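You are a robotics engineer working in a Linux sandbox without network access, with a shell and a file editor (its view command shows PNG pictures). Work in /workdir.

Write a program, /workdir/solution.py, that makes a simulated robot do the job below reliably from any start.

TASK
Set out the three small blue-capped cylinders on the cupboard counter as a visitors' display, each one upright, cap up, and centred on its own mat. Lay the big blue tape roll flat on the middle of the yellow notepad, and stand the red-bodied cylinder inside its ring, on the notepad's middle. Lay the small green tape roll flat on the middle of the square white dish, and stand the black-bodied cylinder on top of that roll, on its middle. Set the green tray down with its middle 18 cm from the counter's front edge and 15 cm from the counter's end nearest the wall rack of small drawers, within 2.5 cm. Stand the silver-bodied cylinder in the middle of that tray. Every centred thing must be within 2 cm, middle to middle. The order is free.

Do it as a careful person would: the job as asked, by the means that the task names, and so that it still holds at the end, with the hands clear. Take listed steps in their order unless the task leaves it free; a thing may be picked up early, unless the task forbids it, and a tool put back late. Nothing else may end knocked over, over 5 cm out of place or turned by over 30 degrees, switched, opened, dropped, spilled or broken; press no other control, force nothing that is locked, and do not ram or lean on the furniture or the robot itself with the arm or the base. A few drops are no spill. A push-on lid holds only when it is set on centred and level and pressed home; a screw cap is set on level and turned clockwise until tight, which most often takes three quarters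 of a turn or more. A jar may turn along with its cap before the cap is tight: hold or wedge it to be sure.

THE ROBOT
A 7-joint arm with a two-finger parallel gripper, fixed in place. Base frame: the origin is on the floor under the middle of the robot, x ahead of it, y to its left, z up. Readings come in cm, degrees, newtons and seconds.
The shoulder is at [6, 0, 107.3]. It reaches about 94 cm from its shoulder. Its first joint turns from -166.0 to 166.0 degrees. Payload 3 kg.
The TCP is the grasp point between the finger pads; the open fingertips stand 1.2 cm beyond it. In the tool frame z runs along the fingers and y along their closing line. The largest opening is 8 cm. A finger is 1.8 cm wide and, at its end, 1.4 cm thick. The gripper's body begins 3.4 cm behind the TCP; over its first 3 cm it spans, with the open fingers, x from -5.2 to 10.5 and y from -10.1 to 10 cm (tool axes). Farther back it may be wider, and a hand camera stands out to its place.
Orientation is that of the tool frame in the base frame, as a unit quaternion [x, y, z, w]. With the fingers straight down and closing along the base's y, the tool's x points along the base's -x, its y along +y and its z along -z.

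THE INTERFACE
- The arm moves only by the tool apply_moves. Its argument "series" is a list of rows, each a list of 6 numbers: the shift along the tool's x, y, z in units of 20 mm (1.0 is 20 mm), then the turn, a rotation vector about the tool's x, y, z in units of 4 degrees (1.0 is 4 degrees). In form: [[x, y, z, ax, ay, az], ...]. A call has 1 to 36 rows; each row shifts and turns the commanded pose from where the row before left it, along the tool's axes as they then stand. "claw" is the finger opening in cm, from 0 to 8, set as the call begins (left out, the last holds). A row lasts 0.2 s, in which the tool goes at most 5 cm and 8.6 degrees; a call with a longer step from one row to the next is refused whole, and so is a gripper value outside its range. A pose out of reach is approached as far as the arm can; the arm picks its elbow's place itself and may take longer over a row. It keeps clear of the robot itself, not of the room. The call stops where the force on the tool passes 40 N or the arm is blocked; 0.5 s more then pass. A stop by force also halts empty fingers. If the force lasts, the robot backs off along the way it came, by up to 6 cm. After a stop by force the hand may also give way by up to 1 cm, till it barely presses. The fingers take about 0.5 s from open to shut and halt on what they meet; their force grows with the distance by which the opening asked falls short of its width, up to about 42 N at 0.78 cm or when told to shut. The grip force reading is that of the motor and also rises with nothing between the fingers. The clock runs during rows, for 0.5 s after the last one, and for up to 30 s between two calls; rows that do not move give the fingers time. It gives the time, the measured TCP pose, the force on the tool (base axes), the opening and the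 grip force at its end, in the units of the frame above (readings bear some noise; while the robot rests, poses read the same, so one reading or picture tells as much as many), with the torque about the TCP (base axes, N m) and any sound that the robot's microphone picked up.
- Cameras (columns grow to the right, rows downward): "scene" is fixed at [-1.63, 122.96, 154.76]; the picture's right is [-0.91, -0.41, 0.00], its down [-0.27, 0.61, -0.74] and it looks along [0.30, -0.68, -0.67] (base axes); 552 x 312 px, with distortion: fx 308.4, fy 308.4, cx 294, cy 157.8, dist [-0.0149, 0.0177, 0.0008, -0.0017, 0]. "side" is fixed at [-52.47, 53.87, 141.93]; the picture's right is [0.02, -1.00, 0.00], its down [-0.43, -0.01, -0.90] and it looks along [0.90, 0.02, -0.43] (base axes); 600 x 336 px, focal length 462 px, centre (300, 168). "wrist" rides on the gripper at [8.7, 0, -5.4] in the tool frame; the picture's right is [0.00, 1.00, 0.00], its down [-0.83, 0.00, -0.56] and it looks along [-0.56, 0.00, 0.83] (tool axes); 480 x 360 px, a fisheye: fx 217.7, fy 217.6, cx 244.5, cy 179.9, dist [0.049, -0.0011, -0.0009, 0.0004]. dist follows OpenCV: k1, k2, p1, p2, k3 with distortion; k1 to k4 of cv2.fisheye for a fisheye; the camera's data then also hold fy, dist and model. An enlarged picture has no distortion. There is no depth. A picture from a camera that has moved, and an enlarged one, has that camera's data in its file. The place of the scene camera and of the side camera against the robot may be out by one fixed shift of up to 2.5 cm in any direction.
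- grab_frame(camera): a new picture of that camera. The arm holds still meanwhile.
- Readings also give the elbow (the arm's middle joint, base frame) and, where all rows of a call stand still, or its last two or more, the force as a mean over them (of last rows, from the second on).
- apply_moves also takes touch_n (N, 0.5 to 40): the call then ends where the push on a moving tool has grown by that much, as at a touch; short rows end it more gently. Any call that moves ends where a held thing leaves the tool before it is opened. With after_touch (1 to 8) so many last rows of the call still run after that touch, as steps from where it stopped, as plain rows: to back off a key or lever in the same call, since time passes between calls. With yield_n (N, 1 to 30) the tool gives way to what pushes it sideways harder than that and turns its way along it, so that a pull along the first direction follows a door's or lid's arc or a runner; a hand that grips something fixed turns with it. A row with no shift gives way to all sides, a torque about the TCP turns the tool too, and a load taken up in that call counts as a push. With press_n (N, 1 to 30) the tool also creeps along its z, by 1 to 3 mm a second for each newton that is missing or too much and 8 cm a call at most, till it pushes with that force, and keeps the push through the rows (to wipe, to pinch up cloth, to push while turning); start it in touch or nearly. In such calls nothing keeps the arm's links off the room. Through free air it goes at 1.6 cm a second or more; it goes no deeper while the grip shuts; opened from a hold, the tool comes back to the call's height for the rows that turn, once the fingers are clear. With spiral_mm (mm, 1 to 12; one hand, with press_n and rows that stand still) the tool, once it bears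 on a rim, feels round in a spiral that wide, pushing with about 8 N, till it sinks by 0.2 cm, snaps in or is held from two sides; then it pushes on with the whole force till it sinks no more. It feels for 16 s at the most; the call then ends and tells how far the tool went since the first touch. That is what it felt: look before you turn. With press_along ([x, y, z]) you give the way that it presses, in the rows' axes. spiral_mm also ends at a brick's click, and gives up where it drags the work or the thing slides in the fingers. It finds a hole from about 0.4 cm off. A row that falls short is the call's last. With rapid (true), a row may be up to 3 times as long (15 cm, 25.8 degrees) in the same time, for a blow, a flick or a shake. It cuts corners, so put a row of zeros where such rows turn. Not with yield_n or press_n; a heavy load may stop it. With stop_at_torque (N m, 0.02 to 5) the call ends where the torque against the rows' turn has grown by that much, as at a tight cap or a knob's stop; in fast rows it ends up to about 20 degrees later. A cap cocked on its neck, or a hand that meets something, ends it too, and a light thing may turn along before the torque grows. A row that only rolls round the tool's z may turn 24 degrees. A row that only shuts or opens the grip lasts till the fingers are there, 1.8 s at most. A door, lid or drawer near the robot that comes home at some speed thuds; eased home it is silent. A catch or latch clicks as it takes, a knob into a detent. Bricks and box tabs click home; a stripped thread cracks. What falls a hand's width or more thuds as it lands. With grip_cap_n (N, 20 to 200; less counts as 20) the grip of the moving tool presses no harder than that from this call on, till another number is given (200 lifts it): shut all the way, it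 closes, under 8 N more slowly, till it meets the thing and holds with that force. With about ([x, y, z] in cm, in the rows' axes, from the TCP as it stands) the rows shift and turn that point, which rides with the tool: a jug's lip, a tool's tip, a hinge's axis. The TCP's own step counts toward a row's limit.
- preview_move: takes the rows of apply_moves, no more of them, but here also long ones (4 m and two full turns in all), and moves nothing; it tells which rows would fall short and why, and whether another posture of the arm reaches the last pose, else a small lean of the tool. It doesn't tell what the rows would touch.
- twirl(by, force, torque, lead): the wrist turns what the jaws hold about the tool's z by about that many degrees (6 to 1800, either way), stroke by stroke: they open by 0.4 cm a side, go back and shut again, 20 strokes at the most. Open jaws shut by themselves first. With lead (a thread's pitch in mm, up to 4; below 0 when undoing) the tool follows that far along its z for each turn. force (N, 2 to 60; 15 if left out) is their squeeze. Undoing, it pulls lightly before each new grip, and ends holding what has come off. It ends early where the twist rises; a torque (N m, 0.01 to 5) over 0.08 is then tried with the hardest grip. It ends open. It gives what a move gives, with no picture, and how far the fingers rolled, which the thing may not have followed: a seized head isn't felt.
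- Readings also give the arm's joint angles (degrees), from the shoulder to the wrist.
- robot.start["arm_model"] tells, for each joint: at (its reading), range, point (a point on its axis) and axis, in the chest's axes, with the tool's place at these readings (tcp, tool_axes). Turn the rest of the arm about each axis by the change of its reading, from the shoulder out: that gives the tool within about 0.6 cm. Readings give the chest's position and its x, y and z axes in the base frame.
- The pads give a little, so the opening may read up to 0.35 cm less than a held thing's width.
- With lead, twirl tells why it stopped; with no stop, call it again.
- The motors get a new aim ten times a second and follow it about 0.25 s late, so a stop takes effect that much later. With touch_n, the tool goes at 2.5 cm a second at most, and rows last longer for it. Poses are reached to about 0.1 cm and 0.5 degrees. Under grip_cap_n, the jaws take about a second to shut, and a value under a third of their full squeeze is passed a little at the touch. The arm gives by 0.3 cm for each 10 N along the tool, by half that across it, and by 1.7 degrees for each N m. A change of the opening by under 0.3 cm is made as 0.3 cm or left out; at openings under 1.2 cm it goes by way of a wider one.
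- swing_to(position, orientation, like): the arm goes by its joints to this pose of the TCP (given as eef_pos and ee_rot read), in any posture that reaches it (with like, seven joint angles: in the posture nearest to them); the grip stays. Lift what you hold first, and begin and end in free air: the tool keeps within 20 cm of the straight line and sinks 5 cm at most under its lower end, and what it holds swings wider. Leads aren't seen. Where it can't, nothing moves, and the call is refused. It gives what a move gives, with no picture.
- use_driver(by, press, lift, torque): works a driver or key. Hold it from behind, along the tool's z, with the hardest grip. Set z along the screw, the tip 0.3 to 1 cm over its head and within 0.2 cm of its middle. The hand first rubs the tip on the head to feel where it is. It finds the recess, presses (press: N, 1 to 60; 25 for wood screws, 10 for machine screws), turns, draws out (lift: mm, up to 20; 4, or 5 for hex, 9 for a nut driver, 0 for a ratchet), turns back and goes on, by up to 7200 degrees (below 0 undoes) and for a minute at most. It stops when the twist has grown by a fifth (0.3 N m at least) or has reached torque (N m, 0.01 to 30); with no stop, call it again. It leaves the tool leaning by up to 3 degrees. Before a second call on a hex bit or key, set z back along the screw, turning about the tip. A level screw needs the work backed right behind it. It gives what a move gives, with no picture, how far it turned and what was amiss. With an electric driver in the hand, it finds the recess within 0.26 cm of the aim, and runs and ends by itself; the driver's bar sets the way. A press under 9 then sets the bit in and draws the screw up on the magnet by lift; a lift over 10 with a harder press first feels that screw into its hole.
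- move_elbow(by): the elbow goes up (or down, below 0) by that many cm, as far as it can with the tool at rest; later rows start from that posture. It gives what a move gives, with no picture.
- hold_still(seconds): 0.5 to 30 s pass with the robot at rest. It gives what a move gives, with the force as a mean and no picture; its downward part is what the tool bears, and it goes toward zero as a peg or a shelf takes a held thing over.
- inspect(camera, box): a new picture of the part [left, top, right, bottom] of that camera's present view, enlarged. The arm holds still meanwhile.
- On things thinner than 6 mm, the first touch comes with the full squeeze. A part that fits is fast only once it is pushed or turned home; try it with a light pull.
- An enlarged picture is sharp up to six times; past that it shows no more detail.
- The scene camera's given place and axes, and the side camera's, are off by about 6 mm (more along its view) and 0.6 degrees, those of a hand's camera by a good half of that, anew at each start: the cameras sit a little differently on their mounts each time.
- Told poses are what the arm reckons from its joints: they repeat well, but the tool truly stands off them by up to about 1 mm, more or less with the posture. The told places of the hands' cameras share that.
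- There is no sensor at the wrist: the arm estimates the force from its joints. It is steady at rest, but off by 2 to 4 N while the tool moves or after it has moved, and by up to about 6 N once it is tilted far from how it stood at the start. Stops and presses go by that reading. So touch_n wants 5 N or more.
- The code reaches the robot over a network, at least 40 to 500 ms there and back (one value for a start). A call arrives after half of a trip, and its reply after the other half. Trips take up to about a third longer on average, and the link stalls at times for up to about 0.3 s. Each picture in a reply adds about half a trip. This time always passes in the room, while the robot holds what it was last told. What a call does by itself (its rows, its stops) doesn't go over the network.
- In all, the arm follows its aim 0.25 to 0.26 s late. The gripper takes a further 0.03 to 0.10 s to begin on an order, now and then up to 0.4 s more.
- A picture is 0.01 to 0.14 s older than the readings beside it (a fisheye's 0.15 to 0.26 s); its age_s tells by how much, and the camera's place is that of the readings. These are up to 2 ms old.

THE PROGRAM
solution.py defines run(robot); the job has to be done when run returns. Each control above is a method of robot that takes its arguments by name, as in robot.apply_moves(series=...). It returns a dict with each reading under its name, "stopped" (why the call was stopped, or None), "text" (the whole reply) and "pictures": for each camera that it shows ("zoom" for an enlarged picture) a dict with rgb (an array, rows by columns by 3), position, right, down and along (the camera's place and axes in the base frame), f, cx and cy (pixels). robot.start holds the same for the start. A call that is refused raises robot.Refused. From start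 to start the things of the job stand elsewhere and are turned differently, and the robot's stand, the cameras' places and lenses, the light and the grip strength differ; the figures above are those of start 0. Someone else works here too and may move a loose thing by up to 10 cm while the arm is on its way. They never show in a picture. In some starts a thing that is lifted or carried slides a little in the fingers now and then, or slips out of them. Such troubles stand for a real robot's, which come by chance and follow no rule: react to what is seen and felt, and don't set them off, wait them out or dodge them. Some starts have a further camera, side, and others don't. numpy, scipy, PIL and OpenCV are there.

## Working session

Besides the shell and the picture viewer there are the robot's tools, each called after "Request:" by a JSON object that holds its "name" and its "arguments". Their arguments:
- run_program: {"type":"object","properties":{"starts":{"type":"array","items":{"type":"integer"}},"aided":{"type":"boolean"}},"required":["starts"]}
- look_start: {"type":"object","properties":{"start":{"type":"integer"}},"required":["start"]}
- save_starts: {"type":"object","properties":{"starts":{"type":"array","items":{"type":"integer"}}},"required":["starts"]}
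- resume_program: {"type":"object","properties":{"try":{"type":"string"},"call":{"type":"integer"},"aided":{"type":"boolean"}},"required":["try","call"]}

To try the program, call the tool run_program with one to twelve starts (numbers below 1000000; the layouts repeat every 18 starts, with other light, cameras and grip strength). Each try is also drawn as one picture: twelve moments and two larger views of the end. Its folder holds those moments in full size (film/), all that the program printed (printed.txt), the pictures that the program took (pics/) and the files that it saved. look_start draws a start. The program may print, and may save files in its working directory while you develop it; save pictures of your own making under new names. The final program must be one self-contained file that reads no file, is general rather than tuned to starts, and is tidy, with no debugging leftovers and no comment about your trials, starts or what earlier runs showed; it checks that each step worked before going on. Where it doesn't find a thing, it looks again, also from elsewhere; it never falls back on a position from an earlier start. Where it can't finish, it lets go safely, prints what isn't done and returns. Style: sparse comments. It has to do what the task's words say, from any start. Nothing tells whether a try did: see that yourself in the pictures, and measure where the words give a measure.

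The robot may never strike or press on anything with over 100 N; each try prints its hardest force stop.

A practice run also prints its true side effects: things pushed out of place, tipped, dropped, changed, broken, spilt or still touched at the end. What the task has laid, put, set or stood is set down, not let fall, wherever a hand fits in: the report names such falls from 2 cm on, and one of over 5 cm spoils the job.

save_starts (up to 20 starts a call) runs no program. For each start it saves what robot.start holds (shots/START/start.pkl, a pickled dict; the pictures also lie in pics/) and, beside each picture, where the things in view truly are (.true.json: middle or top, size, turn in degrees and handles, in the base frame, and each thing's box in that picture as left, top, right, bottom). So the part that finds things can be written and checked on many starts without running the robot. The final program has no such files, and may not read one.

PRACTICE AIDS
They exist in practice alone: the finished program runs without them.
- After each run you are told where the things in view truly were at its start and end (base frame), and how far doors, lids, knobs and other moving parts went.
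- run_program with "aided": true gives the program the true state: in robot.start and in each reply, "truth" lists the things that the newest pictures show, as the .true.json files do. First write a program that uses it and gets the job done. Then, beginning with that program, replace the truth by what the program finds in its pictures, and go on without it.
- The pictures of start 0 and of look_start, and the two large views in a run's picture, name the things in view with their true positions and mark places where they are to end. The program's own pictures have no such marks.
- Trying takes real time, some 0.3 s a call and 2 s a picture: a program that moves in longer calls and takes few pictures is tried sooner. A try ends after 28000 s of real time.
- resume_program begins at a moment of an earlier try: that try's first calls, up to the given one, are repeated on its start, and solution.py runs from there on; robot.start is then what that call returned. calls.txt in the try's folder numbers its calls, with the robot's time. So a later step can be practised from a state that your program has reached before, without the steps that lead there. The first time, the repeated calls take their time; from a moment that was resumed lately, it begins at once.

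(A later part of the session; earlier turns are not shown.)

```bash
cd /workdir && sed -n 295,322p dev/job.py && cat dev/geom.py dev/arm.py
```

```text
        """The names of the things that leave no room at spot."""
        def touching(other):
            if spot.name in CYLINDERS and other.name == "ring" and apart(spot.p, other.p) < other.shape["r"]:
                return True
            lifted = spot.at(spot.p + 0.25 * UP)
            return min(other.distance(lifted.points()).min(), lifted.distance(other.points() + 0.3 * UP).min()) < 0.1

        return [other.name for other in self.scene.others(spot.name)
                if other.name not in (spot.name, BASES[spot.name]) and touching(other)]

    def parking(self, name, near):
        """A bare place on the counter for the thing, away from all else."""
        scene, counter = self.scene, self.scene.counter
        taken = [thing for thing in scene.others(name) if thing.name != name]
        taken += [] if name == "tray" else [Thing("tray", counter.point(*TRAY_SPOT), rot(UP, bearing(counter.along)))]
        spots = []
        for u in np.arange(8, 42, 3.0):
            for v in np.arange(8, counter.length - 8, 3.0):
                spot = Thing(name, counter.point(u, v), rot(UP, self.tray_yaw))
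                pts = spot.points()
                room = min([thing.distance(pts).min() for thing in taken] + [counter.margin(pts).min()]
                           + [scene.last_seen[lost].distance(pts).min() - 8 for lost in scene.missing])
                strain = self.arm.strain(Pose(spot.p, self.arm.azimuth(spot.p) + 50))
                spots.append((max(5 - room, 0) ** 2 + 0.1 * counter.cover(spot) + strain + apart(spot.p, near) / 15, spot))
        spots.sort(key=lambda spot: spot[0])
        if scene.load:
            spots = [(cost + min([np.inf] + [way[0] for way in self.placings(scene.load, spot, None)]), spot)
                     for cost, spot in spots[:30]]
import numpy as np
import cv2
from scipy import ndimage
from scipy.optimize import least_squares
from scipy.spatial.transform import Rotation

UP = np.array([0.0, 0.0, 1.0])
CYLINDERS = ("red", "black", "silver")

# Sizes in cm. A thing's frame lies in the middle of its underside.
SHAPES = {
    "ring": dict(r=5.6, hole=3.8, h=2.5),
    "roll": dict(r=3.1, hole=1.6, h=1.9),
    "tray": dict(half=(10.0, 5.75), wall=0.4, floor=0.3, h=1.4),
    "dish": dict(half=(4.0, 4.0), wall=0.4, floor=0.3, h=1.0),
    "pad": dict(half=(14.85, 10.5), h=0.8),
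    "rack": dict(half=(8.7, 19.2), h=7.5),
}
SHAPES.update({name: dict(r=2.0, h=2.9) for name in CYLINDERS})


def rot(axis, degrees):
    return Rotation.from_rotvec(np.radians(degrees) * np.asarray(axis, float)).as_matrix()


def unit(v):
    v = np.asarray(v, float)
    return v / np.maximum(np.linalg.norm(v, axis=-1, keepdims=True), 1e-9)


def heading(degrees):
    return np.array([np.cos(np.radians(degrees)), np.sin(np.radians(degrees)), 0.0])


def bearing(v):
    return float(np.degrees(np.arctan2(v[1], v[0])))


def wrap(degrees, about=0.0, period=360.0):
    return (degrees - about + period / 2) % period - period / 2 + about


def apart(a, b):
    return float(np.hypot(a[0] - b[0], a[1] - b[1]))


def box_points(lo, hi, step):
    axes = [np.linspace(a, b, max(2, int(np.ceil((b - a) / step)) + 1)) for a, b in zip(lo, hi)]
    pts = np.stack(np.meshgrid(*axes), -1).reshape(-1, 3)
    return pts[(np.isclose(pts, lo) | np.isclose(pts, hi)).any(1)]


def circle_points(r, heights, n=24):
    a = np.linspace(0, 2 * np.pi, n, endpoint=False)
    return np.vstack([np.c_[r * np.cos(a), r * np.sin(a), np.full(n, float(h))] for h in heights])


def join(a, b):
    """Signed distance to the overlap of two shapes that extend at right angles to each other."""
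    return np.hypot(np.maximum(a, 0), np.maximum(b, 0)) + np.minimum(np.maximum(a, b), 0)


class Thing:
    def __init__(self, name, p, R=None, shape=None):
        self.name = name
        self.p = np.array(p, float)
        self.R = np.eye(3) if R is None else np.array(R, float)
        self.shape = shape or SHAPES[name]

    @property
    def axis(self):
        return self.R[:, 2]

    @property
    def middle(self):
        return self.p + self.axis * self.shape["h"] / 2

    @property
    def top(self):
        upright = abs(self.R[2, 2])
        width = self.shape.get("r") or max(self.shape["half"])
        return self.middle[2] + upright * self.shape["h"] / 2 + width * np.sqrt(max(1 - upright ** 2, 0))

    @property
    def yaw(self):
        return bearing(self.R[:, 0])

    @property
    def lean(self):
        return float(np.degrees(np.arccos(np.clip(self.R[2, 2], -1, 1))))

    def at(self, p, R=None):
        return Thing(self.name, p, self.R if R is None else R, self.shape)

    def level(self, z):
        return self.at([*self.middle[:2], z], rot(UP, self.yaw))

    def points(self):
        s = self.shape
        if "r" in s:
            local = circle_points(s["r"], (0, s["h"]))
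            if "hole" in s:
                local = np.vstack([local, circle_points(s["hole"], (0,))])
        else:
            local = box_points([-s["half"][0], -s["half"][1], 0], [*s["half"], s["h"]], 1.5)
        return local @ self.R.T + self.p

    def distance(self, pts):
        s = self.shape
        q = (pts - self.p) @ self.R
        tall = np.abs(q[..., 2] - s["h"] / 2) - s["h"] / 2
        if "r" in s:
            r = np.hypot(q[..., 0], q[..., 1])
            return join(np.maximum(r - s["r"], s["hole"] - r) if "hole" in s else r - s["r"], tall)
        wide = join(np.abs(q[..., 0]) - s["half"][0], np.abs(q[..., 1]) - s["half"][1])
        if "wall" not in s:
            return join(wide, tall)
        floor = join(wide, np.abs(q[..., 2] - s["floor"] / 2) - s["floor"] / 2)
        return np.minimum(floor, join(np.maximum(wide, -wide - s["wall"]), tall))


class Pose:
    """A tool pose. At tilt 0 the fingers point down and the camera looks along yaw;
    tilt leans the fingers about their closing line so that the camera rises."""

    def __init__(self, p, yaw, tilt=0.0):
        self.p, self.yaw, self.tilt = np.array(p, float), float(yaw), float(tilt)
        self.R = rot(UP, yaw) @ rot([0, 1, 0], 180 + tilt)

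    def shifted(self, d):
        return Pose(self.p + d, self.yaw, self.tilt)

    def at_height(self, z):
        return Pose([self.p[0], self.p[1], z], self.yaw, self.tilt)

    def toward(self, other, s):
        return Pose(self.p + s * (other.p - self.p), self.yaw + s * (other.yaw - self.yaw),
                    self.tilt + s * (other.tilt - self.tilt))

    def steps_to(self, other, cm, degrees):
        turn = np.hypot(other.yaw - self.yaw, other.tilt - self.tilt)
        return max(np.linalg.norm(other.p - self.p) / cm, turn / degrees)


# The hand in the tool frame.
PAD_MIDDLE = 0.3
CAMERA = np.array([8.7, 0.0, -5.4])
PALM = np.vstack([
    box_points([-1.9, -10.2, -6.0], [1.9, 10.2, -3.4], 1.3),
    box_points([-2.4, -10.2, -11.0], [2.4, 10.4, -7.0], 2.5),
    box_points([-5.2, -2.1, -8.3], [-3.0, 2.1, -4.5], 1.4),
    box_points([-1.3, -1.4, -1.2], [1.3, 1.4, 1.2], 1.3) @ rot([0, 1, 0], 34) + [9.25, 0, -6.65],
    box_points([-2.8, -9.0, -16.5], [2.8, -3.0, -11.0], 2.8),
    box_points([-1.0, 4.0, -13.3], [1.0, 10.2, -11.0], 2.5),
    circle_points(4.5, np.arange(-29.0, -10.0, 1.5), 16)])
FINGER = np.vstack([box_points([-0.9, 0, -0.6], [0.9, 1.45, 1.2], 0.5)] + [
    box_points([-1.0, 0.85 + out, z], [1.0, 1.45 + out, z], 0.5)
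    for z, out in ((-1.0, 0.26), (-1.45, 0.55), (-1.9, 0.85), (-2.3, 1.1), (-2.9, 1.1))])


def finger_points(gap):
    one = FINGER + [0, gap / 2, 0]
    return np.vstack([one, one * [1, -1, 1]])

UPPER_ARM, FOREARM = 32.7, 39.3


class Trouble(Exception):
    """A step did not go as planned."""


class Arm:
    def __init__(self, robot):
        self.robot = robot
        self.state = robot.start
        self.shoulder = np.array(robot.start["chest position"]) + robot.start["arm_model"]["point"][0]
        self.pose = self.measured()

    @property
    def tcp(self):
        return np.array(self.state["eef_pos"], float)

    @property
    def axes(self):
        return Rotation.from_quat(self.state["ee_rot"]).as_matrix()

    @property
    def gap(self):
        return float(self.state["finger_gap"])

    def measured(self):
        R = self.axes
        yaw = wrap(bearing(R[:, 1]) - 90, self.azimuth(self.tcp) + 45)
        return Pose(self.tcp, yaw, -np.degrees(np.arctan2(R[:, 2] @ heading(yaw), -R[2, 2])))

    def azimuth(self, p):
        return bearing(p - self.shoulder)

    def polar(self, radius, azimuth, rise):
        return self.shoulder + radius * heading(azimuth) + rise * UP

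    def strain(self, pose):
        """How awkward the pose is for the arm; infinite out of reach."""
        flange = pose.p - 20.7 * pose.R[:, 2] - self.shoulder
        along = flange @ pose.R[:, 2]
        across = np.sqrt(max(flange @ flange - along ** 2, 0.0)) - 8.8
        stretch = np.hypot(along, across)
        inside = min(apart(flange, [0, 0]) - 21, apart(pose.p, self.shoulder) - 23, stretch - 23)
        roll = pose.yaw - self.azimuth(pose.p)
        if stretch > 69 or inside < 0 or not -100 <= roll <= 200:
            return np.inf
        # A hand in line with the forearm makes the wrist spin.
        at_wrist = np.arccos((stretch ** 2 + FOREARM ** 2 - UPPER_ARM ** 2) / (2 * stretch * FOREARM))
        bend = np.degrees(np.arctan2(across, along) - at_wrist) - 12
        sideways = abs(pose.tilt * np.sin(np.radians(roll)))
        return float(ramp(stretch, 63, 69) + ramp(-inside, -6, 0) + ramp(abs(roll - 50), 115, 150) / 2
                     + (sideways / 12) ** 2 + 3 * ramp(-bend, -12, 25))

    def call(self, control, **arguments):
        try:
            self.state = getattr(self.robot, control)(**arguments)
        except self.robot.Refused as refusal:
            raise Trouble(f"{control} was refused: {refusal}") from None
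        return self.state["stopped"]

    def picture(self):
        """A wrist picture, taken again if the arm was still creeping."""
        for _ in range(3):
            before = self.measured()
            picture = self.robot.grab_frame(camera="wrist")["pictures"]["wrist"]
            self.call("hold_still", seconds=0.5)
            if before.steps_to(self.measured(), 0.1, 0.5) < 1:
                break
        return picture

    def move(self, path, pace=3.0, **options):
        """Follows the poses at about pace cm a row. Returns why it stopped short, or None."""
        rows, p, R, last = [], self.tcp, self.axes, self.pose
        for goal in path:
            count = int(np.ceil(1.3 * last.steps_to(goal, pace, min(7.5, 4.0 * pace)))) + 1
            for t in np.arange(1, count + 1) / count:
                pose = last.toward(goal, 0.45 * t + 0.55 * t * t * (3 - 2 * t))
                turn = Rotation.from_matrix(R.T @ pose.R).as_rotvec(degrees=True)
                parts = int(max(np.linalg.norm(turn) / 8.3, np.linalg.norm(pose.p - p) / 4.8)) + 1
                for _ in range(parts):
                    rows.append([float(x) for x in np.r_[(pose.p - p) @ R / 2, turn / 4] / parts])
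                    R = R @ Rotation.from_rotvec(turn / parts, degrees=True).as_matrix()
                p = pose.p
            last = goal
        rows += [[0.0] * 6] * 2
        stopped = None
        while rows and not stopped:
            stopped, rows = self.call("apply_moves", series=rows[:36], **options), rows[36:]
            self.pose = self.measured()
        if not stopped and self.pose.steps_to(last, 0.25, 1.2) > 1:
            self.call("hold_still", seconds=1.0)
            self.pose = self.measured()
        if not stopped and self.pose.steps_to(last, 0.7, 3.0) > 1:
            stopped = "it fell short"
        if not stopped:
            self.pose = last
        return stopped

    def grip(self, gap):
        self.call("apply_moves", series=[[0.0] * 6] * 4, claw=float(np.clip(gap, 0, 8)))

    @property
    def twist(self):
        """How far the arm has wound itself out of its upright plane, in degrees."""
        joints = self.state["joint angles"]
        return max(abs(joints[2]), abs(joints[4]) / 2)

    def swing(self, pose):
        """Goes by the joints to the pose, or to one a little farther out, in a posture without twist.
        Returns whether it could."""
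        azimuth = self.azimuth(pose.p)
        roll = pose.yaw - azimuth
        like = [azimuth, -30.0, 0.0, 135.0, 0.0, 70.0 + pose.tilt * np.cos(np.radians(roll)), -roll]
        for farther in (0, 4, 8, 12):
            try:
                stopped = self.call("swing_to", position=(pose.p + farther * heading(azimuth)).tolist(),
                                    orientation=Rotation.from_matrix(pose.R).as_quat().tolist(), like=like)
            except Trouble:
                continue
            self.call("hold_still", seconds=0.5)
            self.pose = self.measured()
            return not stopped
        return False
```

```bash
cd /workdir && cat dev/view.py dev/fit.py
```

```text
class Camera:
    """The wrist camera: its lens, its colour cast and the error of its mount."""

    def __init__(self, picture):
        self.f = np.array([picture["f"], picture["fy"]])
        self.centre = np.array([picture["cx"], picture["cy"]]) - 0.5
        self.dist = np.array(picture["dist"])
        self.mount = np.zeros(6)
        rows, columns = picture["rgb"].shape[:2]
        self.size = np.array([columns, rows])
        grid = np.stack(np.meshgrid(np.arange(0.5, columns, 2), np.arange(0.5, rows, 2)), -1)
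        self.rays = self.unproject(grid)
        pixels = cv2.blur(picture["rgb"].astype(np.float32), (5, 5))[::4, ::4].reshape(-1, 3)
        self.lens = ndimage.binary_erosion(self.rays[..., 2] > np.cos(np.radians(61)), border_value=1)
        grey = pixels[pixels.min(1) > np.maximum(0.7 * pixels.max(1), 50)]
        grey = grey[grey.mean(1) >= np.median(grey.mean(1))]
        self.cast = np.median(grey / grey.mean(1, keepdims=True), 0)

    def bend(self, angle):
        return angle * (1 + sum(k * angle ** (2 * i + 2) for i, k in enumerate(self.dist)))

    def project(self, d):
        r = np.maximum(np.hypot(d[..., 0], d[..., 1]), 1e-9)
        bent = self.bend(np.minimum(np.arctan2(r, d[..., 2]), 1.7))
        return self.centre + self.f * d[..., :2] * (bent / r)[..., None]

    def unproject(self, uv):
        m = (uv - self.centre) / self.f
        r = np.maximum(np.linalg.norm(m, axis=-1), 1e-9)
        table = np.linspace(0, 1.7, 400)
        angle = np.interp(r, self.bend(table), table)
        return np.concatenate([m * (np.sin(angle) / r)[..., None], np.cos(angle)[..., None]], -1)


def sample(image, uv):
    flat = uv.reshape(-1, 2)
    values = ndimage.map_coordinates(image, [flat[:, 1], flat[:, 0]], order=1, output=np.float32)
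    return values.reshape(uv.shape[:-1])


def ramp(x, lo, hi):
    return np.clip((x - lo) / (hi - lo), 0, 1)


class View:
    """One wrist picture, split into maps of how much each pixel has of each colour."""

    def __init__(self, camera, picture, tcp, axes, gap):
        self.camera, self.tcp, self.axes, self.gap = camera, tcp, axes, gap
        self.told_p = tcp + axes @ CAMERA
        self.told_R = np.array([picture["right"], picture["down"], picture["along"]], float).T
        self.free = self.past_hand(tcp, axes, gap)
        rgb = cv2.GaussianBlur(picture["rgb"].astype(np.float32), (0, 0), 0.7) / camera.cast
        rgb /= np.percentile(rgb.max(2)[self.free > 0], 75)
        r, g, b = np.moveaxis(rgb.astype(np.float32), 2, 0)
        top = np.maximum(np.maximum(r, g), b)
        scale = top + 0.15
        self.maps = {
            "blue": ramp((b - np.maximum(r, g)) / scale, 0.06, 0.24),
            "cap": ramp((b - np.maximum(r, g)) / scale, 0.12, 0.52),
            "green": ramp((g - np.maximum(r, b)) / scale, 0.06, 0.20),
            "warm": ramp((r - b) / scale, 0.06, 0.28),
            "yellow": ramp((np.minimum(r, g) - b) / scale, 0.06, 0.28),
            "red": ramp((r - np.maximum(g, b)) / scale, 0.15, 0.40),
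            "tint": ramp((top - np.minimum(np.minimum(r, g), b)) / scale, 0.13, 0.25),
            "light": np.log((r + g + b) / 3 + 0.1)}

    def past_hand(self, tcp, axes, gap):
        origin = (self.told_p - tcp) @ axes
        rays = self.camera.rays @ self.told_R.T @ axes
        boxes = [([-2.4, -10.2, -11.0], [1.9, 10.2, -3.4])]
        for lo, hi, z0, z1 in ((0, 1.45, -0.6, 1.2), (0.9, 2.0, -1.5, -0.6), (1.1, 2.55, -3.4, -1.5)):
            boxes.append(([-0.9, gap / 2 + lo, z0], [0.9, gap / 2 + hi, z1]))
            boxes.append(([-0.9, -gap / 2 - hi, z0], [0.9, -gap / 2 - lo, z1]))
        free = self.camera.lens.copy()
        inverse = 1 / np.where(np.abs(rays) < 1e-6, 1e-6, rays)
        for lo, hi in boxes:
            a, b = (np.array(lo) - 0.3 - origin) * inverse, (np.array(hi) + 0.3 - origin) * inverse
            enter, leave = np.minimum(a, b).max(-1), np.maximum(a, b).min(-1)
            free &= (enter > leave) | (leave < 0)
        return cv2.resize(free.astype(np.float32), tuple(self.camera.size), interpolation=cv2.INTER_NEAREST)

    def past(self, things):
        """The pixels that neither the hand nor these things take up."""
        free = self.free.copy()
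        for thing in things:
            cv2.fillConvexPoly(free, cv2.convexHull(self.pixels(thing.points()).round().astype(np.int32)), 0)
        return free

    def frame(self, mount=None):
        mount = self.camera.mount if mount is None else mount
        return (self.told_p + self.told_R @ mount[:3],
                self.told_R @ Rotation.from_rotvec(np.radians(mount[3:])).as_matrix())

    @property
    def eye(self):
        return self.frame()[0]

    def pixels(self, pts, mount=None):
        eye, R = self.frame(mount)
        return self.camera.project((pts - eye) @ R)

    def on_plane(self, uv, z):
        eye, R = self.frame()
        d = self.camera.unproject(np.asarray(uv, float)) @ R.T
        return eye + d * ((z - eye[2]) / np.minimum(d[..., 2], -0.05))[..., None]

    def look_up(self, key, pts):
        """The map's values at these points, and whether the picture shows them."""
        uv = self.pixels(pts)
        return sample(self.maps[key], uv), (sample(self.free, uv) > 0.99).astype(np.float32)


CAP = 0.4
COLOURS = dict(ring="blue", roll="green", tray="green", pad="warm", dish="light", red="cap", black="cap", silver="cap")
CORES = dict(ring=4.15, roll=2.0)
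# How far inside a true edge each colour map changes, in pixels.
BLEED = dict(blue=0.4, green=0.7, warm=0.0, light=-0.4, cap=0.95)


def outline(thing, eye):
    """Points on the edge of the thing's colour as seen from eye, in its frame, with the
    outward direction and the side that each belongs to."""
    s = thing.shape
    e = (eye - thing.p) @ thing.R
    if "r" in s:
        out = circle_points(1.0, (0,), 48)
        pts, side = out * s["r"], np.zeros(48, int)
    else:
        half = np.array([*s["half"], 0.0]) - (s["wall"] if thing.name == "dish" else 0)
        along = np.linspace(-0.88, 0.88, 20)[:, None]
        sides = [heading(a).round() for a in (0, 90, 180, 270)]
        pts = np.vstack([(n + along * np.cross(UP, n)) * half for n in sides])
        out, side = np.repeat(sides, 20, 0), np.repeat(np.arange(4), 20)
    low = s["h"] - CAP if thing.name in CYLINDERS else 0.0
    near, far = (s["h"], low) if e[2] > low else (low, s["h"])
    if thing.name == "dish":
        return pts * [1, 1, 0] + s["h"] * UP, out, side
    pts[:, 2] = np.where(((e - pts) * out).sum(1) > 0, far, near)
    if thing.name in CORES:
        return (np.vstack([pts, out * CORES[thing.name] + near * UP]), np.vstack([out, -out]), np.r_[side, side])
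    return pts, out, side


def hidden(eye, pts, others):
    """Which of the points lie behind one of the other things."""
    blocked = np.zeros(len(pts), bool)
    way = eye - pts
    length = np.linalg.norm(way, axis=1)
    for other in others:
        s = other.shape
        radius = np.hypot(s.get("r") or np.hypot(*s["half"]), s["h"] / 2) + 0.3
        nearest = ((other.middle - pts) * way).sum(1) / length
        off = np.linalg.norm(pts + way * (nearest / length)[:, None] - other.middle, axis=1)
        ask = (off < radius) & (nearest > -radius) & (pts[:, 2] < other.top - 0.15) & ~blocked
        if ask.any():
            t = np.linspace(np.maximum(nearest[ask] - radius, 0.5), np.maximum(nearest[ask] + radius, 0.5), 24)
            ray = pts[ask] + way[ask] * (t / length[ask])[..., None]
            blocked[ask] = ((other.distance(ray) < 0.25) & (ray[..., 2] < other.top + 0.15)).any(0)
    return blocked


class Edges:
    """The edges that a view shows within reach (cm) of a thing's expected outline."""

    def __init__(self, view, thing, others, reach):
        eye = view.eye
        local, out, side = outline(thing, eye)
        pts, out = local @ thing.R.T + thing.p, out @ thing.R.T
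        uv = view.pixels(pts)
        step = (view.pixels(pts + 0.1 * out) - uv) * 10
        tangent = unit(view.pixels(pts + 0.1 * np.cross(thing.R[:, 2], out)) - uv)
        normal = tangent[:, ::-1] * [1, -1]
        scale = (step * normal).sum(1)
        normal *= np.sign(scale)[:, None]
        scale = np.abs(scale)
        margin = uv[:, None] + normal[:, None] * np.array([-3.0, 0, 3.0])[:, None]
        clear = scale > (6.5 if thing.name == "dish" else 1.0)
        if thing.name in CYLINDERS:
            clear &= unit(eye - thing.p - thing.shape["h"] * thing.axis) @ thing.axis > 0.2
        shown = clear & (sample(view.free, margin).min(1) > 0.99) & ~hidden(eye, pts, others)
        slack = max(0.2, max(thing.shape.get("half", [0])) / 30)
        limit = np.maximum(max(reach, slack + 0.1) * scale, 2.5)
        span = min(int(limit[shown].max(initial=3)), 40) + 3
        t = np.arange(-span, span + 1.0)
        line = uv[:, None] + normal[:, None] * t[:, None]
        profile = sample(view.maps[COLOURS[thing.name]], line)
        usable = sample(view.free, line) > 0.99
        least = 0.2
        if thing.name == "dish":
            profile, least = -profile, 0.025
            usable &= sample(view.maps["tint"], line) < 0.3
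        drop = np.zeros_like(profile)
        drop[:, 1:-1] = (profile[:, :-2] - profile[:, 2:]) * (usable[:, :-2] & usable[:, 2:])
        pick = np.argmax(drop * (np.abs(t) <= limit[:, None]) * (1 - 0.4 * np.abs(t) / limit[:, None]), 1)
        around = np.clip(pick[:, None] + np.arange(-2, 3), 0, 2 * span)
        near = np.take_along_axis(drop, around, 1)
        weight = np.maximum(near - 0.3 * near.max(1, keepdims=True), 0) + 1e-9
        offset = (t[around] * weight).sum(1) / weight.sum(1) + BLEED[COLOURS[thing.name]]
        found = shown & (near[:, 2] > least)
        self.view, self.local, self.normal = view, local[found], normal[found]
        self.uv = (uv + normal * offset[:, None])[found]
        self.agree = found & (np.abs(offset) < np.maximum(1.8, slack * scale))
        self.shown, self.side = shown, side

    def misses(self, thing, mount=None):
        return ((self.view.pixels(self.local @ thing.R.T + thing.p, mount) - self.uv) * self.normal).sum(1)


def solve(residuals, sigma, x, firm=0):
    """Least squares from x with a prior about zero; all but the first few (firm) residuals may
    be outliers. Returns the answer and its covariance."""
    prior = 1 / np.asarray(sigma, float) ** 2
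    for _ in range(2):
        r = residuals(x)
        J = np.array([(residuals(x + 1e-3 * d) - r) * 1e3 for d in np.eye(len(x))]).T
        step = np.zeros(len(x))
        for _ in range(5):
            e = r + J @ step
            spread = max(0.5, 1.2 * np.median(np.abs(e))) if len(e) else 1.0
            w = 0.5 / (1 + (e / spread) ** 2)
            w[:firm] = 6.0
            H = J.T @ (J * w[:, None]) + np.diag(prior)
            step = -np.linalg.solve(H, J.T @ (w * r) + prior * x)
        x = x + step
    return x, np.linalg.inv(H)


def nudged(thing, x, axes=np.eye(3), pivot=None):
    turn = Rotation.from_rotvec(axes @ np.radians(x[3:6])).as_matrix()
    pivot = thing.middle if pivot is None else pivot
    return thing.at(pivot + turn @ (thing.p - pivot) + axes @ x[:3], turn @ thing.R)


# How far a fit may shift (cm) and turn (degrees) a thing.
FLAT = (5, 5, 1e-3, 1e-3, 1e-3, 15)
LOOSE = (3, 3, 1.5, 15, 15, 15)


def refine(views, thing, others, freedom=FLAT, axes=np.eye(3), pivot=None, reaches=(1.3, 0.7, 0.35)):
    """Fits the thing to its edges. The result tells how much of the outline was in view (shown),
    how much of that lies on an edge (agree) and how uncertain its place is (spread, cm)."""
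    start, x = thing, np.zeros(7)
    sigma = np.r_[freedom, 0.15]
    for reach in reaches:
        edges = [Edges(view, thing, others, reach) for view in views]
        x, cov = solve(lambda y: np.concatenate([e.misses(nudged(start, y, axes, pivot)) + y[6] for e in edges]),
                       sigma, x)
        thing = nudged(start, x, axes, pivot)
    edges = [Edges(view, thing, others, reaches[-1]) for view in views]
    shown, agree = sum(e.shown.astype(int) for e in edges), sum(e.agree.astype(int) for e in edges)
    side = edges[0].side
    parts = [agree[side == i].sum() / shown[side == i].sum() for i in set(side) if shown[side == i].sum() >= 6]
    thing.shown = float(np.mean(shown > 0))
    thing.agree = min(agree.sum() / max(shown.sum(), 1), min(parts, default=0) + 0.25)
    thing.support = 2 * agree.sum() - shown.sum()
    thing.spread = float(np.sqrt(np.linalg.eigvalsh(cov[:2, :2])[-1]))
    misses = np.concatenate([e.misses(thing) for e in edges])
    thing.misfit = float(np.minimum(np.abs(misses), 3).mean()) if len(misses) else 3.0
    return thing


def finger_pads(views):
    """Where the two black finger pads are, and where the pictures show them."""
    view, light = views[0], np.max([v.maps["light"] for v in views], 0)
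    pts, seen = [], []
    for side in (-1, 1):
        p = view.tcp + view.axes @ [0, side * (view.gap / 2 + 0.5), 0.27]
        x, y = view.pixels(p).round().astype(int) - [36, 42]
        window = light[y:y + 85, x:x + 73]
        dark, bright = np.percentile(window, [8, 60])
        labels, count = ndimage.label(ndimage.binary_opening(window < 0.65 * dark + 0.35 * bright, iterations=3))
        if count:
            blob = labels == np.argmax(np.bincount(labels.ravel())[1:]) + 1
            if 800 < blob.sum() < 1600:
                pts.append(p)
                seen.append(np.add(ndimage.center_of_mass(blob)[::-1], [x, y]))
    return np.reshape(pts, (-1, 3)), np.reshape(seen, (-1, 2))


def calibrate(views, things):
    """Adjusts the camera's mount, the counter's height and the things' places together.
    Returns the things and the change of height."""
    camera = views[0].camera
    pads, pads_seen = finger_pads(views)
    x = np.zeros(7 + 4 * len(things))

    def placed(y):
        return [nudged(t, np.array([a, b, y[6], 0, 0, turn])) for t, (a, b, turn, _) in zip(things, y[7:].reshape(-1, 4))]

    def residuals(y):
        misses = [e.misses(t, y[:6]) + grow for t, own, grow in zip(placed(y), edges, y[10::4]) for e in own if len(e.uv)]
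        return np.concatenate([(views[0].pixels(pads, y[:6]) - pads_seen).ravel()] + misses)

    for reach in (1.0, 0.5, 0.3):
        now = placed(x)
        edges = [[Edges(v, t, [o for o in now if o is not t], reach) for v in views] for t in now]
        x, _ = solve(residuals, np.r_[[0.3] * 3, [0.25] * 3, 3, [3, 3, 10, 0.2] * len(things)], x, pads.size)
        camera.mount = x[:6]
    return placed(x), x[6]
```

```bash
cd /workdir && cat dev/find.py dev/trace.py dev/drops.py; cat replay.py summ.py seg.py; ls runs | tail -30
```

```text
def plane(centre, reach, cell, across=(1.0, 0.0, 0.0)):
    """A level square grid of points; the columns run along across."""
    t = cell * np.arange(-int(reach / cell), int(reach / cell) + 1)
    return centre + t[None, :, None] * np.asarray(across) + t[:, None, None] * np.cross(UP, across)


def counter_height(views, centre, lowest, highest):
    """The level at which the views agree best on where the green and yellow things lie."""
    def agreement(z):
        pts, score = plane(np.r_[centre[:2], z], 100, 1.5), 0.0
        for key in ("green", "yellow"):
            maps = [view.look_up(key, pts) for view in views]
            pairs = [(a, b, sa * sb) for i, (a, sa) in enumerate(maps) for b, sb in maps[:i]]
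            score += (sum((np.minimum(a, b) * both).sum() for a, b, both in pairs)
                      / (sum((np.maximum(a, b) * both).sum() for a, b, both in pairs) + 10))
        return score

    coarse = max(np.arange(lowest, highest, 2.5), key=agreement)
    return max(coarse + np.arange(-1.5, 2, 0.5), key=agreement) - 1.0


def templates(name, cell):
    """For each turn of the thing, the regions that should have its colour and those that should not."""
    s = SHAPES[name]
    pts = plane(np.zeros(3), (s.get("r") or np.hypot(*s["half"])) + 1.6, cell)
    if "r" in s:
        r = np.linalg.norm(pts, axis=-1)
        core = CORES.get(name, 0.5)
        bare = [(r > s["r"] + 0.5) & (r < s["r"] + 1.4)] + ([r < core - 0.3] if name in CORES else [])
        yield 0.0, [(r > core) & (r < s["r"])], bare
        return
    for yaw in np.arange(0, 90 if name == "dish" else 180, 6.0):
        q = pts @ rot(UP, yaw)
        out = np.maximum(np.abs(q[..., 0]) - s["half"][0], np.abs(q[..., 1]) - s["half"][1])
        if name == "dish":
            rim = np.abs(out + 0.25) < 0.5
            yield yaw, [rim & (q @ heading(a) > s["half"][0] - 0.75) for a in (0, 90, 180, 270)], [out < -1.7]
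        else:
            yield yaw, [(out < 0) & (out > -2.5)], [(out > 0.4) & (out < 1.5)]


def sightings(name, views, centre, reach, most, known=()):
    """The places near centre that look most like the thing, best first; known things are passed over."""
    s = SHAPES[name]
    cell = 0.3 if name == "dish" else 0.4 if "r" in s else 0.7
    pts = plane(centre + (0.5 if name == "dish" else s["h"]) * UP, reach + (s.get("r") or np.hypot(*s["half"])) + 1.6, cell)
    total, weight = 0.0, 0.0
    for view in views:
        value, seen = view.look_up(COLOURS[name], pts)
        if name == "dish":
            value = ramp(cv2.dilate(cv2.blur(value * seen - 3 * (1 - seen), (4, 4)), np.ones((13, 13))) - value, 0.02, 0.14)
            seen = seen * cv2.erode((view.look_up("tint", pts)[0] < 0.5).astype(np.float32), np.ones((3, 3)))
        alike = [thing for thing in known if name in CYLINDERS + ("ring",) and thing.name in CYLINDERS]
        if alike:
            seen = seen * (sample(view.past(alike), view.pixels(pts)) > 0.99)
        way = view.eye - pts
        seen = seen * (way[..., 2] / (way ** 2).sum(-1)) ** 2
        total, weight = total + value * seen, weight + seen
    image, seen = (total / (weight + 1e-12)).astype(np.float32), (weight > 0).astype(np.float32)

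    def share(region, doubt):
        kernel = (region / region.sum()).astype(np.float32)
        shown = cv2.filter2D(seen, -1, kernel, borderType=cv2.BORDER_CONSTANT)
        return (cv2.filter2D(image, -1, kernel, borderType=cv2.BORDER_CONSTANT) + 0.05 * doubt) / (shown + 0.05)

    yaws, scores = [], []
    for yaw, full, bare in templates(name, cell):
        filled = [share(region, 0) for region in full]
        yaws.append(yaw)
        scores.append((np.min(filled, 0) + np.mean(filled, 0)) / 2 - np.max([share(region, 0.5) for region in bare], 0))
    score, turn = np.max(scores, 0), np.argmax(scores, 0)
    score[np.linalg.norm((pts - centre)[..., :2], axis=-1) > reach] = 0
    peaks = np.argwhere((score == ndimage.maximum_filter(score, int(3 / cell))) & (score > 0.15))
    peaks = sorted(map(tuple, peaks), key=lambda k: -score[k])[:most]
    return [Thing(name, np.r_[pts[k][:2], centre[2]], rot(UP, yaws[turn[k]])) for k in peaks]


def upturned(name, views, centre, reach):
    """Finds a cylinder that stands on its cap by the thin blue band at its foot. Returns a score and the thing."""
    s, pts, total, weight = SHAPES[name], plane(centre, reach, 0.15), 0.0, 2.0
    for out in circle_points(1.0, (0,), 20):
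        rim = pts + s["r"] * out + CAP / 2 * UP
        for view in views:
            (band, seen), (above, _), (before, _) = (view.look_up("blue", rim + d) for d in (0, 1.2 * UP, 0.8 * out))
            seen = seen * ramp(unit(view.eye - rim) @ out, 0.25, 0.55)
            total, weight = total + (np.sqrt(band) - 2 * np.maximum(above, before)) * seen, weight + seen
    score = total / weight
    top = np.unravel_index(np.argmax(score), score.shape)
    return score[top], Thing(name, pts[top] + s["h"] * UP, rot([1, 0, 0], 180))


def body_colour(views, cylinder, others):
    """Names the cylinder by its side wall, or returns None where too little of that shows."""
    out = np.tile(circle_points(1.0, (0,)), (3, 1))
    pts = (1.98 * out + np.repeat([0.6, 1.1, 1.6], 24)[:, None] * UP) @ cylinder.R.T + cylinder.p
    red, light, weight = [], [], []
    for view in views:
        way = view.eye - pts
        facing = (unit(way) * (out @ cylinder.R.T)).sum(1)
        clarity = facing * 100 / np.linalg.norm(way, axis=1)
        value, seen = view.look_up("red", pts)
        seen = seen * (clarity > 0.8) * ~hidden(view.eye, pts, others) * (view.look_up("blue", pts)[0] < 0.7)
        red.append(value)
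        light.append(view.look_up("light", pts)[0])
        weight.append(seen * clarity ** 2)
    if np.count_nonzero(weight) < 6:
        return None
    red, light = np.average(red, weights=weight), np.average(light, weights=weight)
    return "red" if red > 0.4 else "black" if light < -0.95 else "silver"


def light_drop(views, pts, outward):
    """How much darker it gets across each point, where the views agree; 0 where none shows it."""
    drops = []
    for view in views:
        (inner, a), (outer, b) = (view.look_up("light", pts + d * outward) for d in (-0.5, 0.5))
        plain = view.look_up("tint", pts - 1.0 * outward)[0] < 0.5
        drops.append(np.where(a * b > 0, np.clip((inner - outer) / 0.25, -0.5, 1) * plain, np.nan))
    drops = np.array(drops)
    count = np.isfinite(drops).sum(0)
    return (np.nansum(drops, 0) / np.maximum(count, 1) + np.where(count, np.nan_to_num(drops, nan=9).min(0), 0)) / 2


def peak(t, score):
    """The middle of the highest hump of score."""
    top = np.argmax(score)
    weight = np.maximum(score - 0.6 * score[top], 0) * (np.abs(t - t[top]) < 1.3)
    return float(t @ weight / weight.sum()) if weight.any() else float(t[top])


def front_edge(views, things, shoulder, z, angles):
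    """The long edge between the robot and the things: a point on it, and the heading into the counter."""
    spots = np.array([t.p for t in things])
    best = (0.0, None, None)
    for angle in angles:
        inward, along = heading(angle), heading(angle + 90)
        depths = np.arange(shoulder @ inward + 8, (spots @ inward).min() - 1, 0.3)
        if len(depths):
            line = np.arange((spots @ along).min() - 25, (spots @ along).max() + 25, 1.5)[:, None] * along + z * UP
            score = light_drop(views, line + depths[:, None, None] * inward, -inward).sum(1)
            if score.max() > best[0]:
                best = (score.max(), peak(depths, score) * inward + z * UP, angle)
    if best[0] < 15:
        raise Trouble("the counter's front edge was not found")
    return best[1:]


def counter_end(views, things, edge, inward, outward):
    """The front corner of the counter that lies along outward from the things."""
    t = max((thing.p - edge) @ outward for thing in things) + np.arange(1, 60, 0.25)
    corners = edge + t[:, None] * outward
    end = light_drop(views, corners[:, None] + np.arange(1.5, 25)[:, None] * inward, outward).mean(1)
    front = [light_drop(views, corners[:, None] + side * np.arange(1.0, 7)[:, None] * outward, -inward).mean(1)
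             for side in (-1, 1)]
    score = end * ramp(front[0] - front[1], -0.2, 0.3)
    if score.max() < 0.15:
        raise Trouble("an end of the counter was not found")
    return edge + peak(t, score) * outward


def drawer_rack(views, corner, inward, along, length):
    """Finds the rack by its row of four black knobs."""
    cell, spacing = 0.47, 20
    face = (corner + np.arange(-20, length + 20, cell)[None, :, None] * along
            + np.arange(6, 50, cell)[:, None, None] * UP)
    best = (0.0, None)
    for depth in np.arange(25, 70, 0.75):
        pts, blobs = face + depth * inward, []
        for view in views:
            light, seen = view.look_up("light", pts)
            blob = ramp(cv2.morphologyEx(light, cv2.MORPH_BLACKHAT, np.ones((9, 9))), 0.1, 0.7) * (light < -0.7)
            blobs.append(np.where(seen > 0, cv2.blur(blob, (3, 3)), 9))
        blobs = np.sort(blobs, 0)
        knob = np.where(blobs[1] < 9, blobs[0], 0)
        row = sum(np.sqrt(knob[:, i * spacing:knob.shape[1] - (3 - i) * spacing]) for i in range(4)) / 4
        if row.max() > best[0]:
            best = (row.max(), pts[np.unravel_index(np.argmax(row), row.shape)] + 1.5 * spacing * cell * along)
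    if best[0] < 0.4:
        raise Trouble("the wall rack was not found")
    return Thing("rack", best[1] + 7.7 * inward - 3.0 * UP, rot(UP, bearing(inward)))


PAPER, CLOTH, SOLID = range(3)


class Counter:
    """The counter top: u runs in from the front edge, v along it from the end nearest the rack."""

    def __init__(self, corners, inward, rack=None):
        near, far = sorted(corners, key=lambda c: apart(c, rack.p)) if rack else corners
        self.corner, self.inward, self.along = near, inward, unit(far - near)
        self.length, self.z, self.rack = apart(near, far), near[2], rack
        self.depth = self.place(rack.p)[0] + rack.shape["half"][0] if rack else 60.0
        self.grid = self.point(*np.meshgrid(np.arange(0, self.depth, 0.5), np.arange(0, self.length, 0.5), indexing="ij"))
        self.marks = np.zeros((3, *self.grid.shape[:2]), bool)
        self.rooms = np.full(self.marks.shape, 50.0)

    def point(self, u, v, h=0.0):
        return self.corner + np.multiply.outer(u, self.inward) + np.multiply.outer(v, self.along) + h * UP

    def place(self, p):
        return (p - self.corner) @ self.inward, (p - self.corner) @ self.along

    def margin(self, p):
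        u, v = self.place(p)
        return np.minimum(np.minimum(u, self.depth - u), np.minimum(v, self.length - v))

    def headroom(self, pts):
        """The distance from the points to the rack or the wall."""
        return min(self.depth - self.place(pts)[0].max() - 0.5,
                   self.rack.distance(pts[pts[:, 2] > self.rack.p[2] - 6]).min(initial=6))

    def room(self, pts, kind):
        """The distance across the counter from the points to the nearest thing of that kind."""
        cells = np.clip(np.round(np.transpose(self.place(pts)) * 2).astype(int), 0, np.subtract(self.marks.shape[1:], 1))
        return self.rooms[kind][tuple(cells.T)].min(initial=50)

    def cover(self, thing):
        """The area in square cm of paper, cloth and other things under the thing."""
        marked = self.grid[self.marks.any(0)] + (thing.p[2] - self.z + 0.1) * UP
        return 0.25 * np.count_nonzero(thing.distance(marked) < 1.0)

    def note_clutter(self, view, things):
        """Maps what the view shows besides the things: white is paper, blue is cloth, the rest stands up."""
        uv = view.pixels(self.grid)
        seen = (sample(view.past(things), uv) > 0.99) & (unit(view.eye - self.grid)[..., 2] > 0.6)
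        seen = ndimage.binary_erosion(seen, iterations=2, border_value=1)
        light, blue, green, warm = (sample(view.maps[key], uv) for key in ("light", "blue", "green", "warm"))
        plain = (seen & (np.maximum(np.maximum(blue, green), warm) < 0.5)).astype(np.float32)
        usual = cv2.GaussianBlur(light * plain, (0, 0), 14) / (cv2.GaussianBlur(plain, (0, 0), 14) + 1e-6)
        found = {CLOTH: blue > 0.5, SOLID: np.maximum(green, warm) > 0.5}
        if view.eye[2] > self.z + 35:
            found[PAPER] = light > usual + 0.06
        for kind, mask in found.items():
            self.marks[kind][seen] = ndimage.binary_opening(mask & seen, iterations=2 if kind == PAPER else 1)[seen]
        for thing in things:
            if thing.middle[2] < self.z + 2.5:
                self.marks[:, thing.distance(self.grid + (thing.p[2] - self.z + 0.1) * UP) < 0.8] = False
        self.rooms = [np.minimum(ndimage.distance_transform_edt(~mask) / 2, 50) if mask.any() else np.full(mask.shape, 50.0)
                      for mask in self.marks]


import pickle, traceback, time as _time
_f = open("log.txt", "a")
def LOG(*a):
    _f.write(" ".join(str(x) for x in a) + "\n"); _f.flush()
np.set_printoptions(precision=2, suppress=True, linewidth=200)
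_print = print
def print(*a):
    LOG("PRINT", *a); _print(*a)
_views = []
def _uv(scene, p):
    return np.r_[scene.counter.place(p), p[2] - scene.z] if scene.counter else p
def _wrap(cls, name, after):
    old = getattr(cls, name)
    def new(self, *a, **k):
        r = old(self, *a, **k)
        after(self, r, *a, **k)
        return r
    setattr(cls, name, new)
_S = []; _last = []
def _look(s, view):
    if not _S: _S.append(s)
    st = s.arm.state
    _views.append(dict(tag=str(len(_views)), pic=_last[0]["pictures"]["wrist"], pos=s.arm.tcp, axes=s.arm.axes, gap=s.arm.gap, truth=_last[0].get("truth"),
                       W={n: (t.p, t.R) for n, t in s.things.items()}, load=s.load and (s.load.name, s.load.p, s.load.R), z=s.z, askew=set(s.askew), mount=s.camera.mount))
    LOG("  look", len(_views) - 1, "t", st["t"])
_wrap(Scene, "look", _look)
def _call(arm, r, control, **k):
    if control != "hold_still" or k["seconds"] > 0.5:
        st = arm.state
        LOG("      ", control[:5], len(k.get("series", [])), {a: b for a, b in k.items() if a not in ("series", "position", "orientation", "like")}, _uv(_S[0], arm.tcp) if _S else arm.tcp,
            "yaw %.0f tilt %.0f" % (arm.measured().yaw, arm.measured().tilt), "gap", arm.gap, "J", np.round(st["joint angles"]).astype(int), "F", st["contact_force"], r or "", st.get("sound") or "")
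_wrap(Arm, "call", _call)
def _fit(s, t, seed, views):
    if not convincing(t) and t.shown > 0.25 or apart(t.p, seed.p) > 0.5 and convincing(t):
        LOG("    fit", t.name, _uv(s, seed.p), "->", _uv(s, t.p), "shown %.2f agree %.2f spread %.2f misfit %.2f" % (t.shown, t.agree, t.spread, t.misfit))
_wrap(Scene, "fitted", _fit)
_wrap(Scene, "lose", lambda s, r, n: LOG("    LOSE", n))
_wrap(Scene, "search", lambda s, r, n, *a: LOG("    search", n, r, _uv(s, s.things[n].p) if r else ""))
_wrap(Scene, "measure_load", lambda s, r, v: LOG("    load", r, s.load.name, s.load.p, "axis", s.load.R[:, 2]))
_wrap(Job, "survey", lambda j, r, *a: LOG("SURVEY z %.2f" % j.scene.z, j.scene.camera.mount, "corner", j.scene.counter.corner, "ang %.1f" % bearing(j.scene.counter.inward), "L %.1f D %.1f" % (j.scene.counter.length, j.scene.counter.depth),
      "rack", _uv(j.scene, j.scene.counter.rack.p), {n: _uv(j.scene, t.p) for n, t in j.things.items()}))
_wrap(Job, "plan", lambda j, r, n, spot, t: LOG("PLAN", n, _uv(j.scene, j.things[n].p), "->", _uv(j.scene, spot.p), "grip", r[0].p, "yaw %.0f" % r[1], "open", r[2]))
_wrap(Scene, "search_askew", lambda s, r, n, *a: LOG("    ASKEW", n, r, *((_uv(s, s.things[n].middle), s.things[n].middle, "axis", s.things[n].axis, "lean %.0f" % s.things[n].lean) if r else ())))
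_wrap(Scene, "search_upturned", lambda s, r, n, *a: LOG("    UPTURNED", n, r, _uv(s, s.things[n].middle) if r else ""))
_wrap(Job, "lower", lambda j, r, pose: LOG("    lower", r, j.arm.tcp - pose.p))
_wrap(Job, "transfer", lambda j, r, n, *a, **k: LOG("PLACED", n, "offset %.2f" % j.offset(n)))
_wrap(Job, "inspect", lambda j, r: LOG("INSPECT", {n: round(j.offset(n), 2) for n in ORDER}))
_run = run
def run(robot):
    t = _time.process_time()
    grab = robot.grab_frame
    def grab_frame(**k):
        _last[:] = [grab(**k)]
        return _last[0]
    robot.grab_frame = grab_frame
    try:
        _run(robot)
    except Exception:
        LOG(traceback.format_exc()); raise
    finally:
        LOG("CPU %.1f" % (_time.process_time() - t))
        pickle.dump(_views, open("views.pkl", "wb"))


_rng = np.random.default_rng(int(_time.time()))
_dropped = {}
_lower = Job.lower
def _drop(job, pose):
    scene, arm = job.scene, job.arm
    name = scene.load.name
    c = scene.counter
    home = arm.tcp + arm.axes @ scene.load.middle
    base = job.things.get(BASES[name])
    if _dropped.get(name, 0) >= DROPS.get(name, 0) or (base is not None and apart(home, base.p) > 2):
        return _lower(job, pose)
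    _dropped[name] = _dropped.get(name, 0) + 1
    r = _rng.uniform
    if name in ("roll", "black"): d = r(1.5, 4.5) * heading(bearing(c.inward) + r(-50, 50))
    elif name == "silver": d = r(4.3, 7.0) * c.inward * _rng.choice([-1, 1])
    elif name == "red": d = -r(14, 16.3) * c.inward
    elif name == "ring": d = -r(2.5, 7) * heading(bearing(c.inward) + r(-40, 40))
    else: d = r(18, 21) * c.inward + r(7, 12) * c.along
    job.go([arm.pose.shifted(d)], 1.5)
    LOG("DROP", name, _uv(scene, scene.carried().p))
    scene.last_seen[name], scene.load = scene.carried(), None
    arm.grip(8 if name != "ring" else 4)
    raise Trouble("test drop of " + name)
Job.lower = _drop
DROPS = dict(roll=1, black=2, silver=1, red=1, ring=1, tray=1)
def _truth(s, r, n, *a):
    for t in (_last[0].get("truth") or []):
        if t["name"] in ("masking tape", "insulating tape", "finished goods tray", "cylinder cap") or "bore" in t["name"]:
            if "centre" in t and n in s.last_seen and apart(t["centre"], s.last_seen[n].p) < 12:
                LOG("      truth", {k: v for k, v in t.items() if k not in ("box", "boxes", "size")})
_wrap(Scene, "search_askew", _truth)
import pickle,glob,sys,time,json,re
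for f in ('geom','arm','view','fit','find','scene','job'): exec(compile(open(f'/workdir/dev/{f}.py').read(),f,'exec'))
np.set_printoptions(precision=2,suppress=True,linewidth=200)
class FakeArm: pass
def load(run):
    L=pickle.load(open(run+'/views.pkl','rb'))
    m=re.search(r'SURVEY z (\S+) .*corner \[(.*?)\] ang (\S+) L (\S+) D (\S+) rack \[(.*?)\]',open(run+'/log.txt').read())
    o=np.array(m[2].split(),float);a=float(m[3]);r=np.array(m[6].split(),float)
    C=Counter([o,o+float(m[4])*heading(a+90)],heading(a),Thing('rack',o+r[0]*heading(a)+r[1]*heading(a+90)+r[2]*UP,rot(UP,a)))
    return Camera(L[0]['pic']),L,C
def at(R,i):
    cam,L,C=R;v=L[i];cam.mount=L[-1]['mount']
    arm=FakeArm();arm.tcp,arm.axes,arm.gap=v['pos'],v['axes'],v['gap']
    S=Scene(arm);S.camera=cam;S.counter=C;S.z=C.z
    S.things.update({n:Thing(n,*x) for n,x in v['W'].items()})
    S.load=Thing(*v['load']) if v['load'] else None
    return S,View(cam,v['pic'],v['pos'],v['axes'],v['gap'])
def draw(R,i,view,things,others=(),k=2,reach=0.35):
    im=cv2.resize(R[1][i]['pic']['rgb'][...,::-1],None,fx=k,fy=k,interpolation=cv2.INTER_CUBIC)
    for t in things:
        e=Edges(view,t,[o for o in others if o.name!=t.name],reach);loc=outline(t,view.eye)[0]
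        for p,s,a in zip(view.pixels(loc@t.R.T+t.p),e.shown,e.agree):
            cv2.circle(im,tuple(((p+.5)*k).astype(int)),2,(0,255,0) if a else (0,0,255) if s else (128,128,128),-1)
    return im
def q(f): return 'shown %.2f agree %.2f spread %.2f misfit %.2f'%(f.shown,f.agree,f.spread,f.misfit)
def save(ims,n=2):
    while len(ims)%n: ims.append(ims[0]*0)
    cv2.imwrite('/workdir/pics/a.png',np.vstack([np.hstack(ims[i:i+n]) for i in range(0,len(ims),n)]))
def job_at(run,R,i):
    S,v=at(R,i)
    s=int(run.split('start')[-1])%18
    class Fake: Refused=KeyError
    r=Fake();r.start=pickle.load(open(f'/workdir/shots/{s}/start.pkl','rb'))
    job=Job(r);job.arm.state=dict(r.start,eef_pos=v.tcp,ee_rot=Rotation.from_matrix(v.axes).as_quat(),finger_gap=v.gap)
    job.arm.pose=job.arm.measured();S.arm=job.arm;job.scene=S;job.things=S.things;S.askew=set(R[1][i].get('askew',()))
    job.tray_yaw=bearing(R[2].along)
    return job,S,v
import sys,re,glob
for d in sorted(sum((glob.glob(a) for a in sys.argv[1:]),[])):
    out=[];look=-1;t=None
    for l in open(d+'/log.txt'):
        l=l.rstrip()
        m=re.match(r'  look (\d+) t (\S+)',l)
        if m: look,t=int(m[1]),m[2];continue
        if l.startswith('SURVEY'):
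            m=re.search(r'SURVEY z (\S+) .*corner \[(.*?)\] ang (\S+) L (\S+) D (\S+) rack \[(.*?)\]',l);out.append('S z%s L%s D%s'%(m[1],m[4],m[5]))
        elif l.startswith('PLACED'): out.append('%s=%s'%(l.split()[1],l.split()[3]))
        elif l.startswith('PRINT') and 'set out' not in l: out.append('@%d<%s>'%(look,l[6:].replace('Trying again: ','')[:60]))
        elif 'LOSE' in l: out.append('@%d LOSE %s'%(look,l.split()[1]))
        elif 'load False' in l: out.append('@%d load?'%look)
        elif 'lower False' in l: out.append('@%d lower?'%look)
        elif l.startswith('INSPECT'): out.append('I')
        elif l.startswith('CPU') or l.startswith('Trace'): out.append(l)
        elif l.startswith('       swing'): out.append('sw')
        elif l.startswith('    fit') and '->' in l:
            m=re.search(r'fit (\w+) \[(.*?)\] -> \[(.*?)\] shown (\S+) agree (\S+) spread (\S+)',l)
            a,b=[list(map(float,m[k].split())) for k in (2,3)];dd=((a[0]-b[0])**2+(a[1]-b[1])**2)**.5
            if look>7 and dd>1.2 and float(m[5])>=.7 and float(m[6])<.35: out.append('@%d %s moved %.1f'%(look,m[1],dd))
    print(d.split('/')[-1],'looks',look,'t',t,'|',' '.join(out))
import sys,re
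run,a,b=sys.argv[1],int(sys.argv[2]),int(sys.argv[3]);moves=len(sys.argv)>4
look=-1
for l in open(run+'/log.txt'):
    m=re.match(r'  look (\d+)',l)
    if m: look=int(m[1])
    if a<=look<=b and (moves or not l.startswith('       ')):
        l=re.sub(r' F \[.*?\]','',l); print(re.sub(r' +',' ',l.rstrip())[:190])
008_start18
009_start18
010_start18
011_start100
011_start101
011_start102
011_start103
011_start104
011_start105
012_start106
012_start107
013_start108
013_start109
013_start110
013_start111
013_start112
013_start113
013_start114
013_start115
014_start115
016_start108
016_start110
016_start115
016_start116
016_start204
016_start213
017_start106
018_start117
018_start118
018_start119
```

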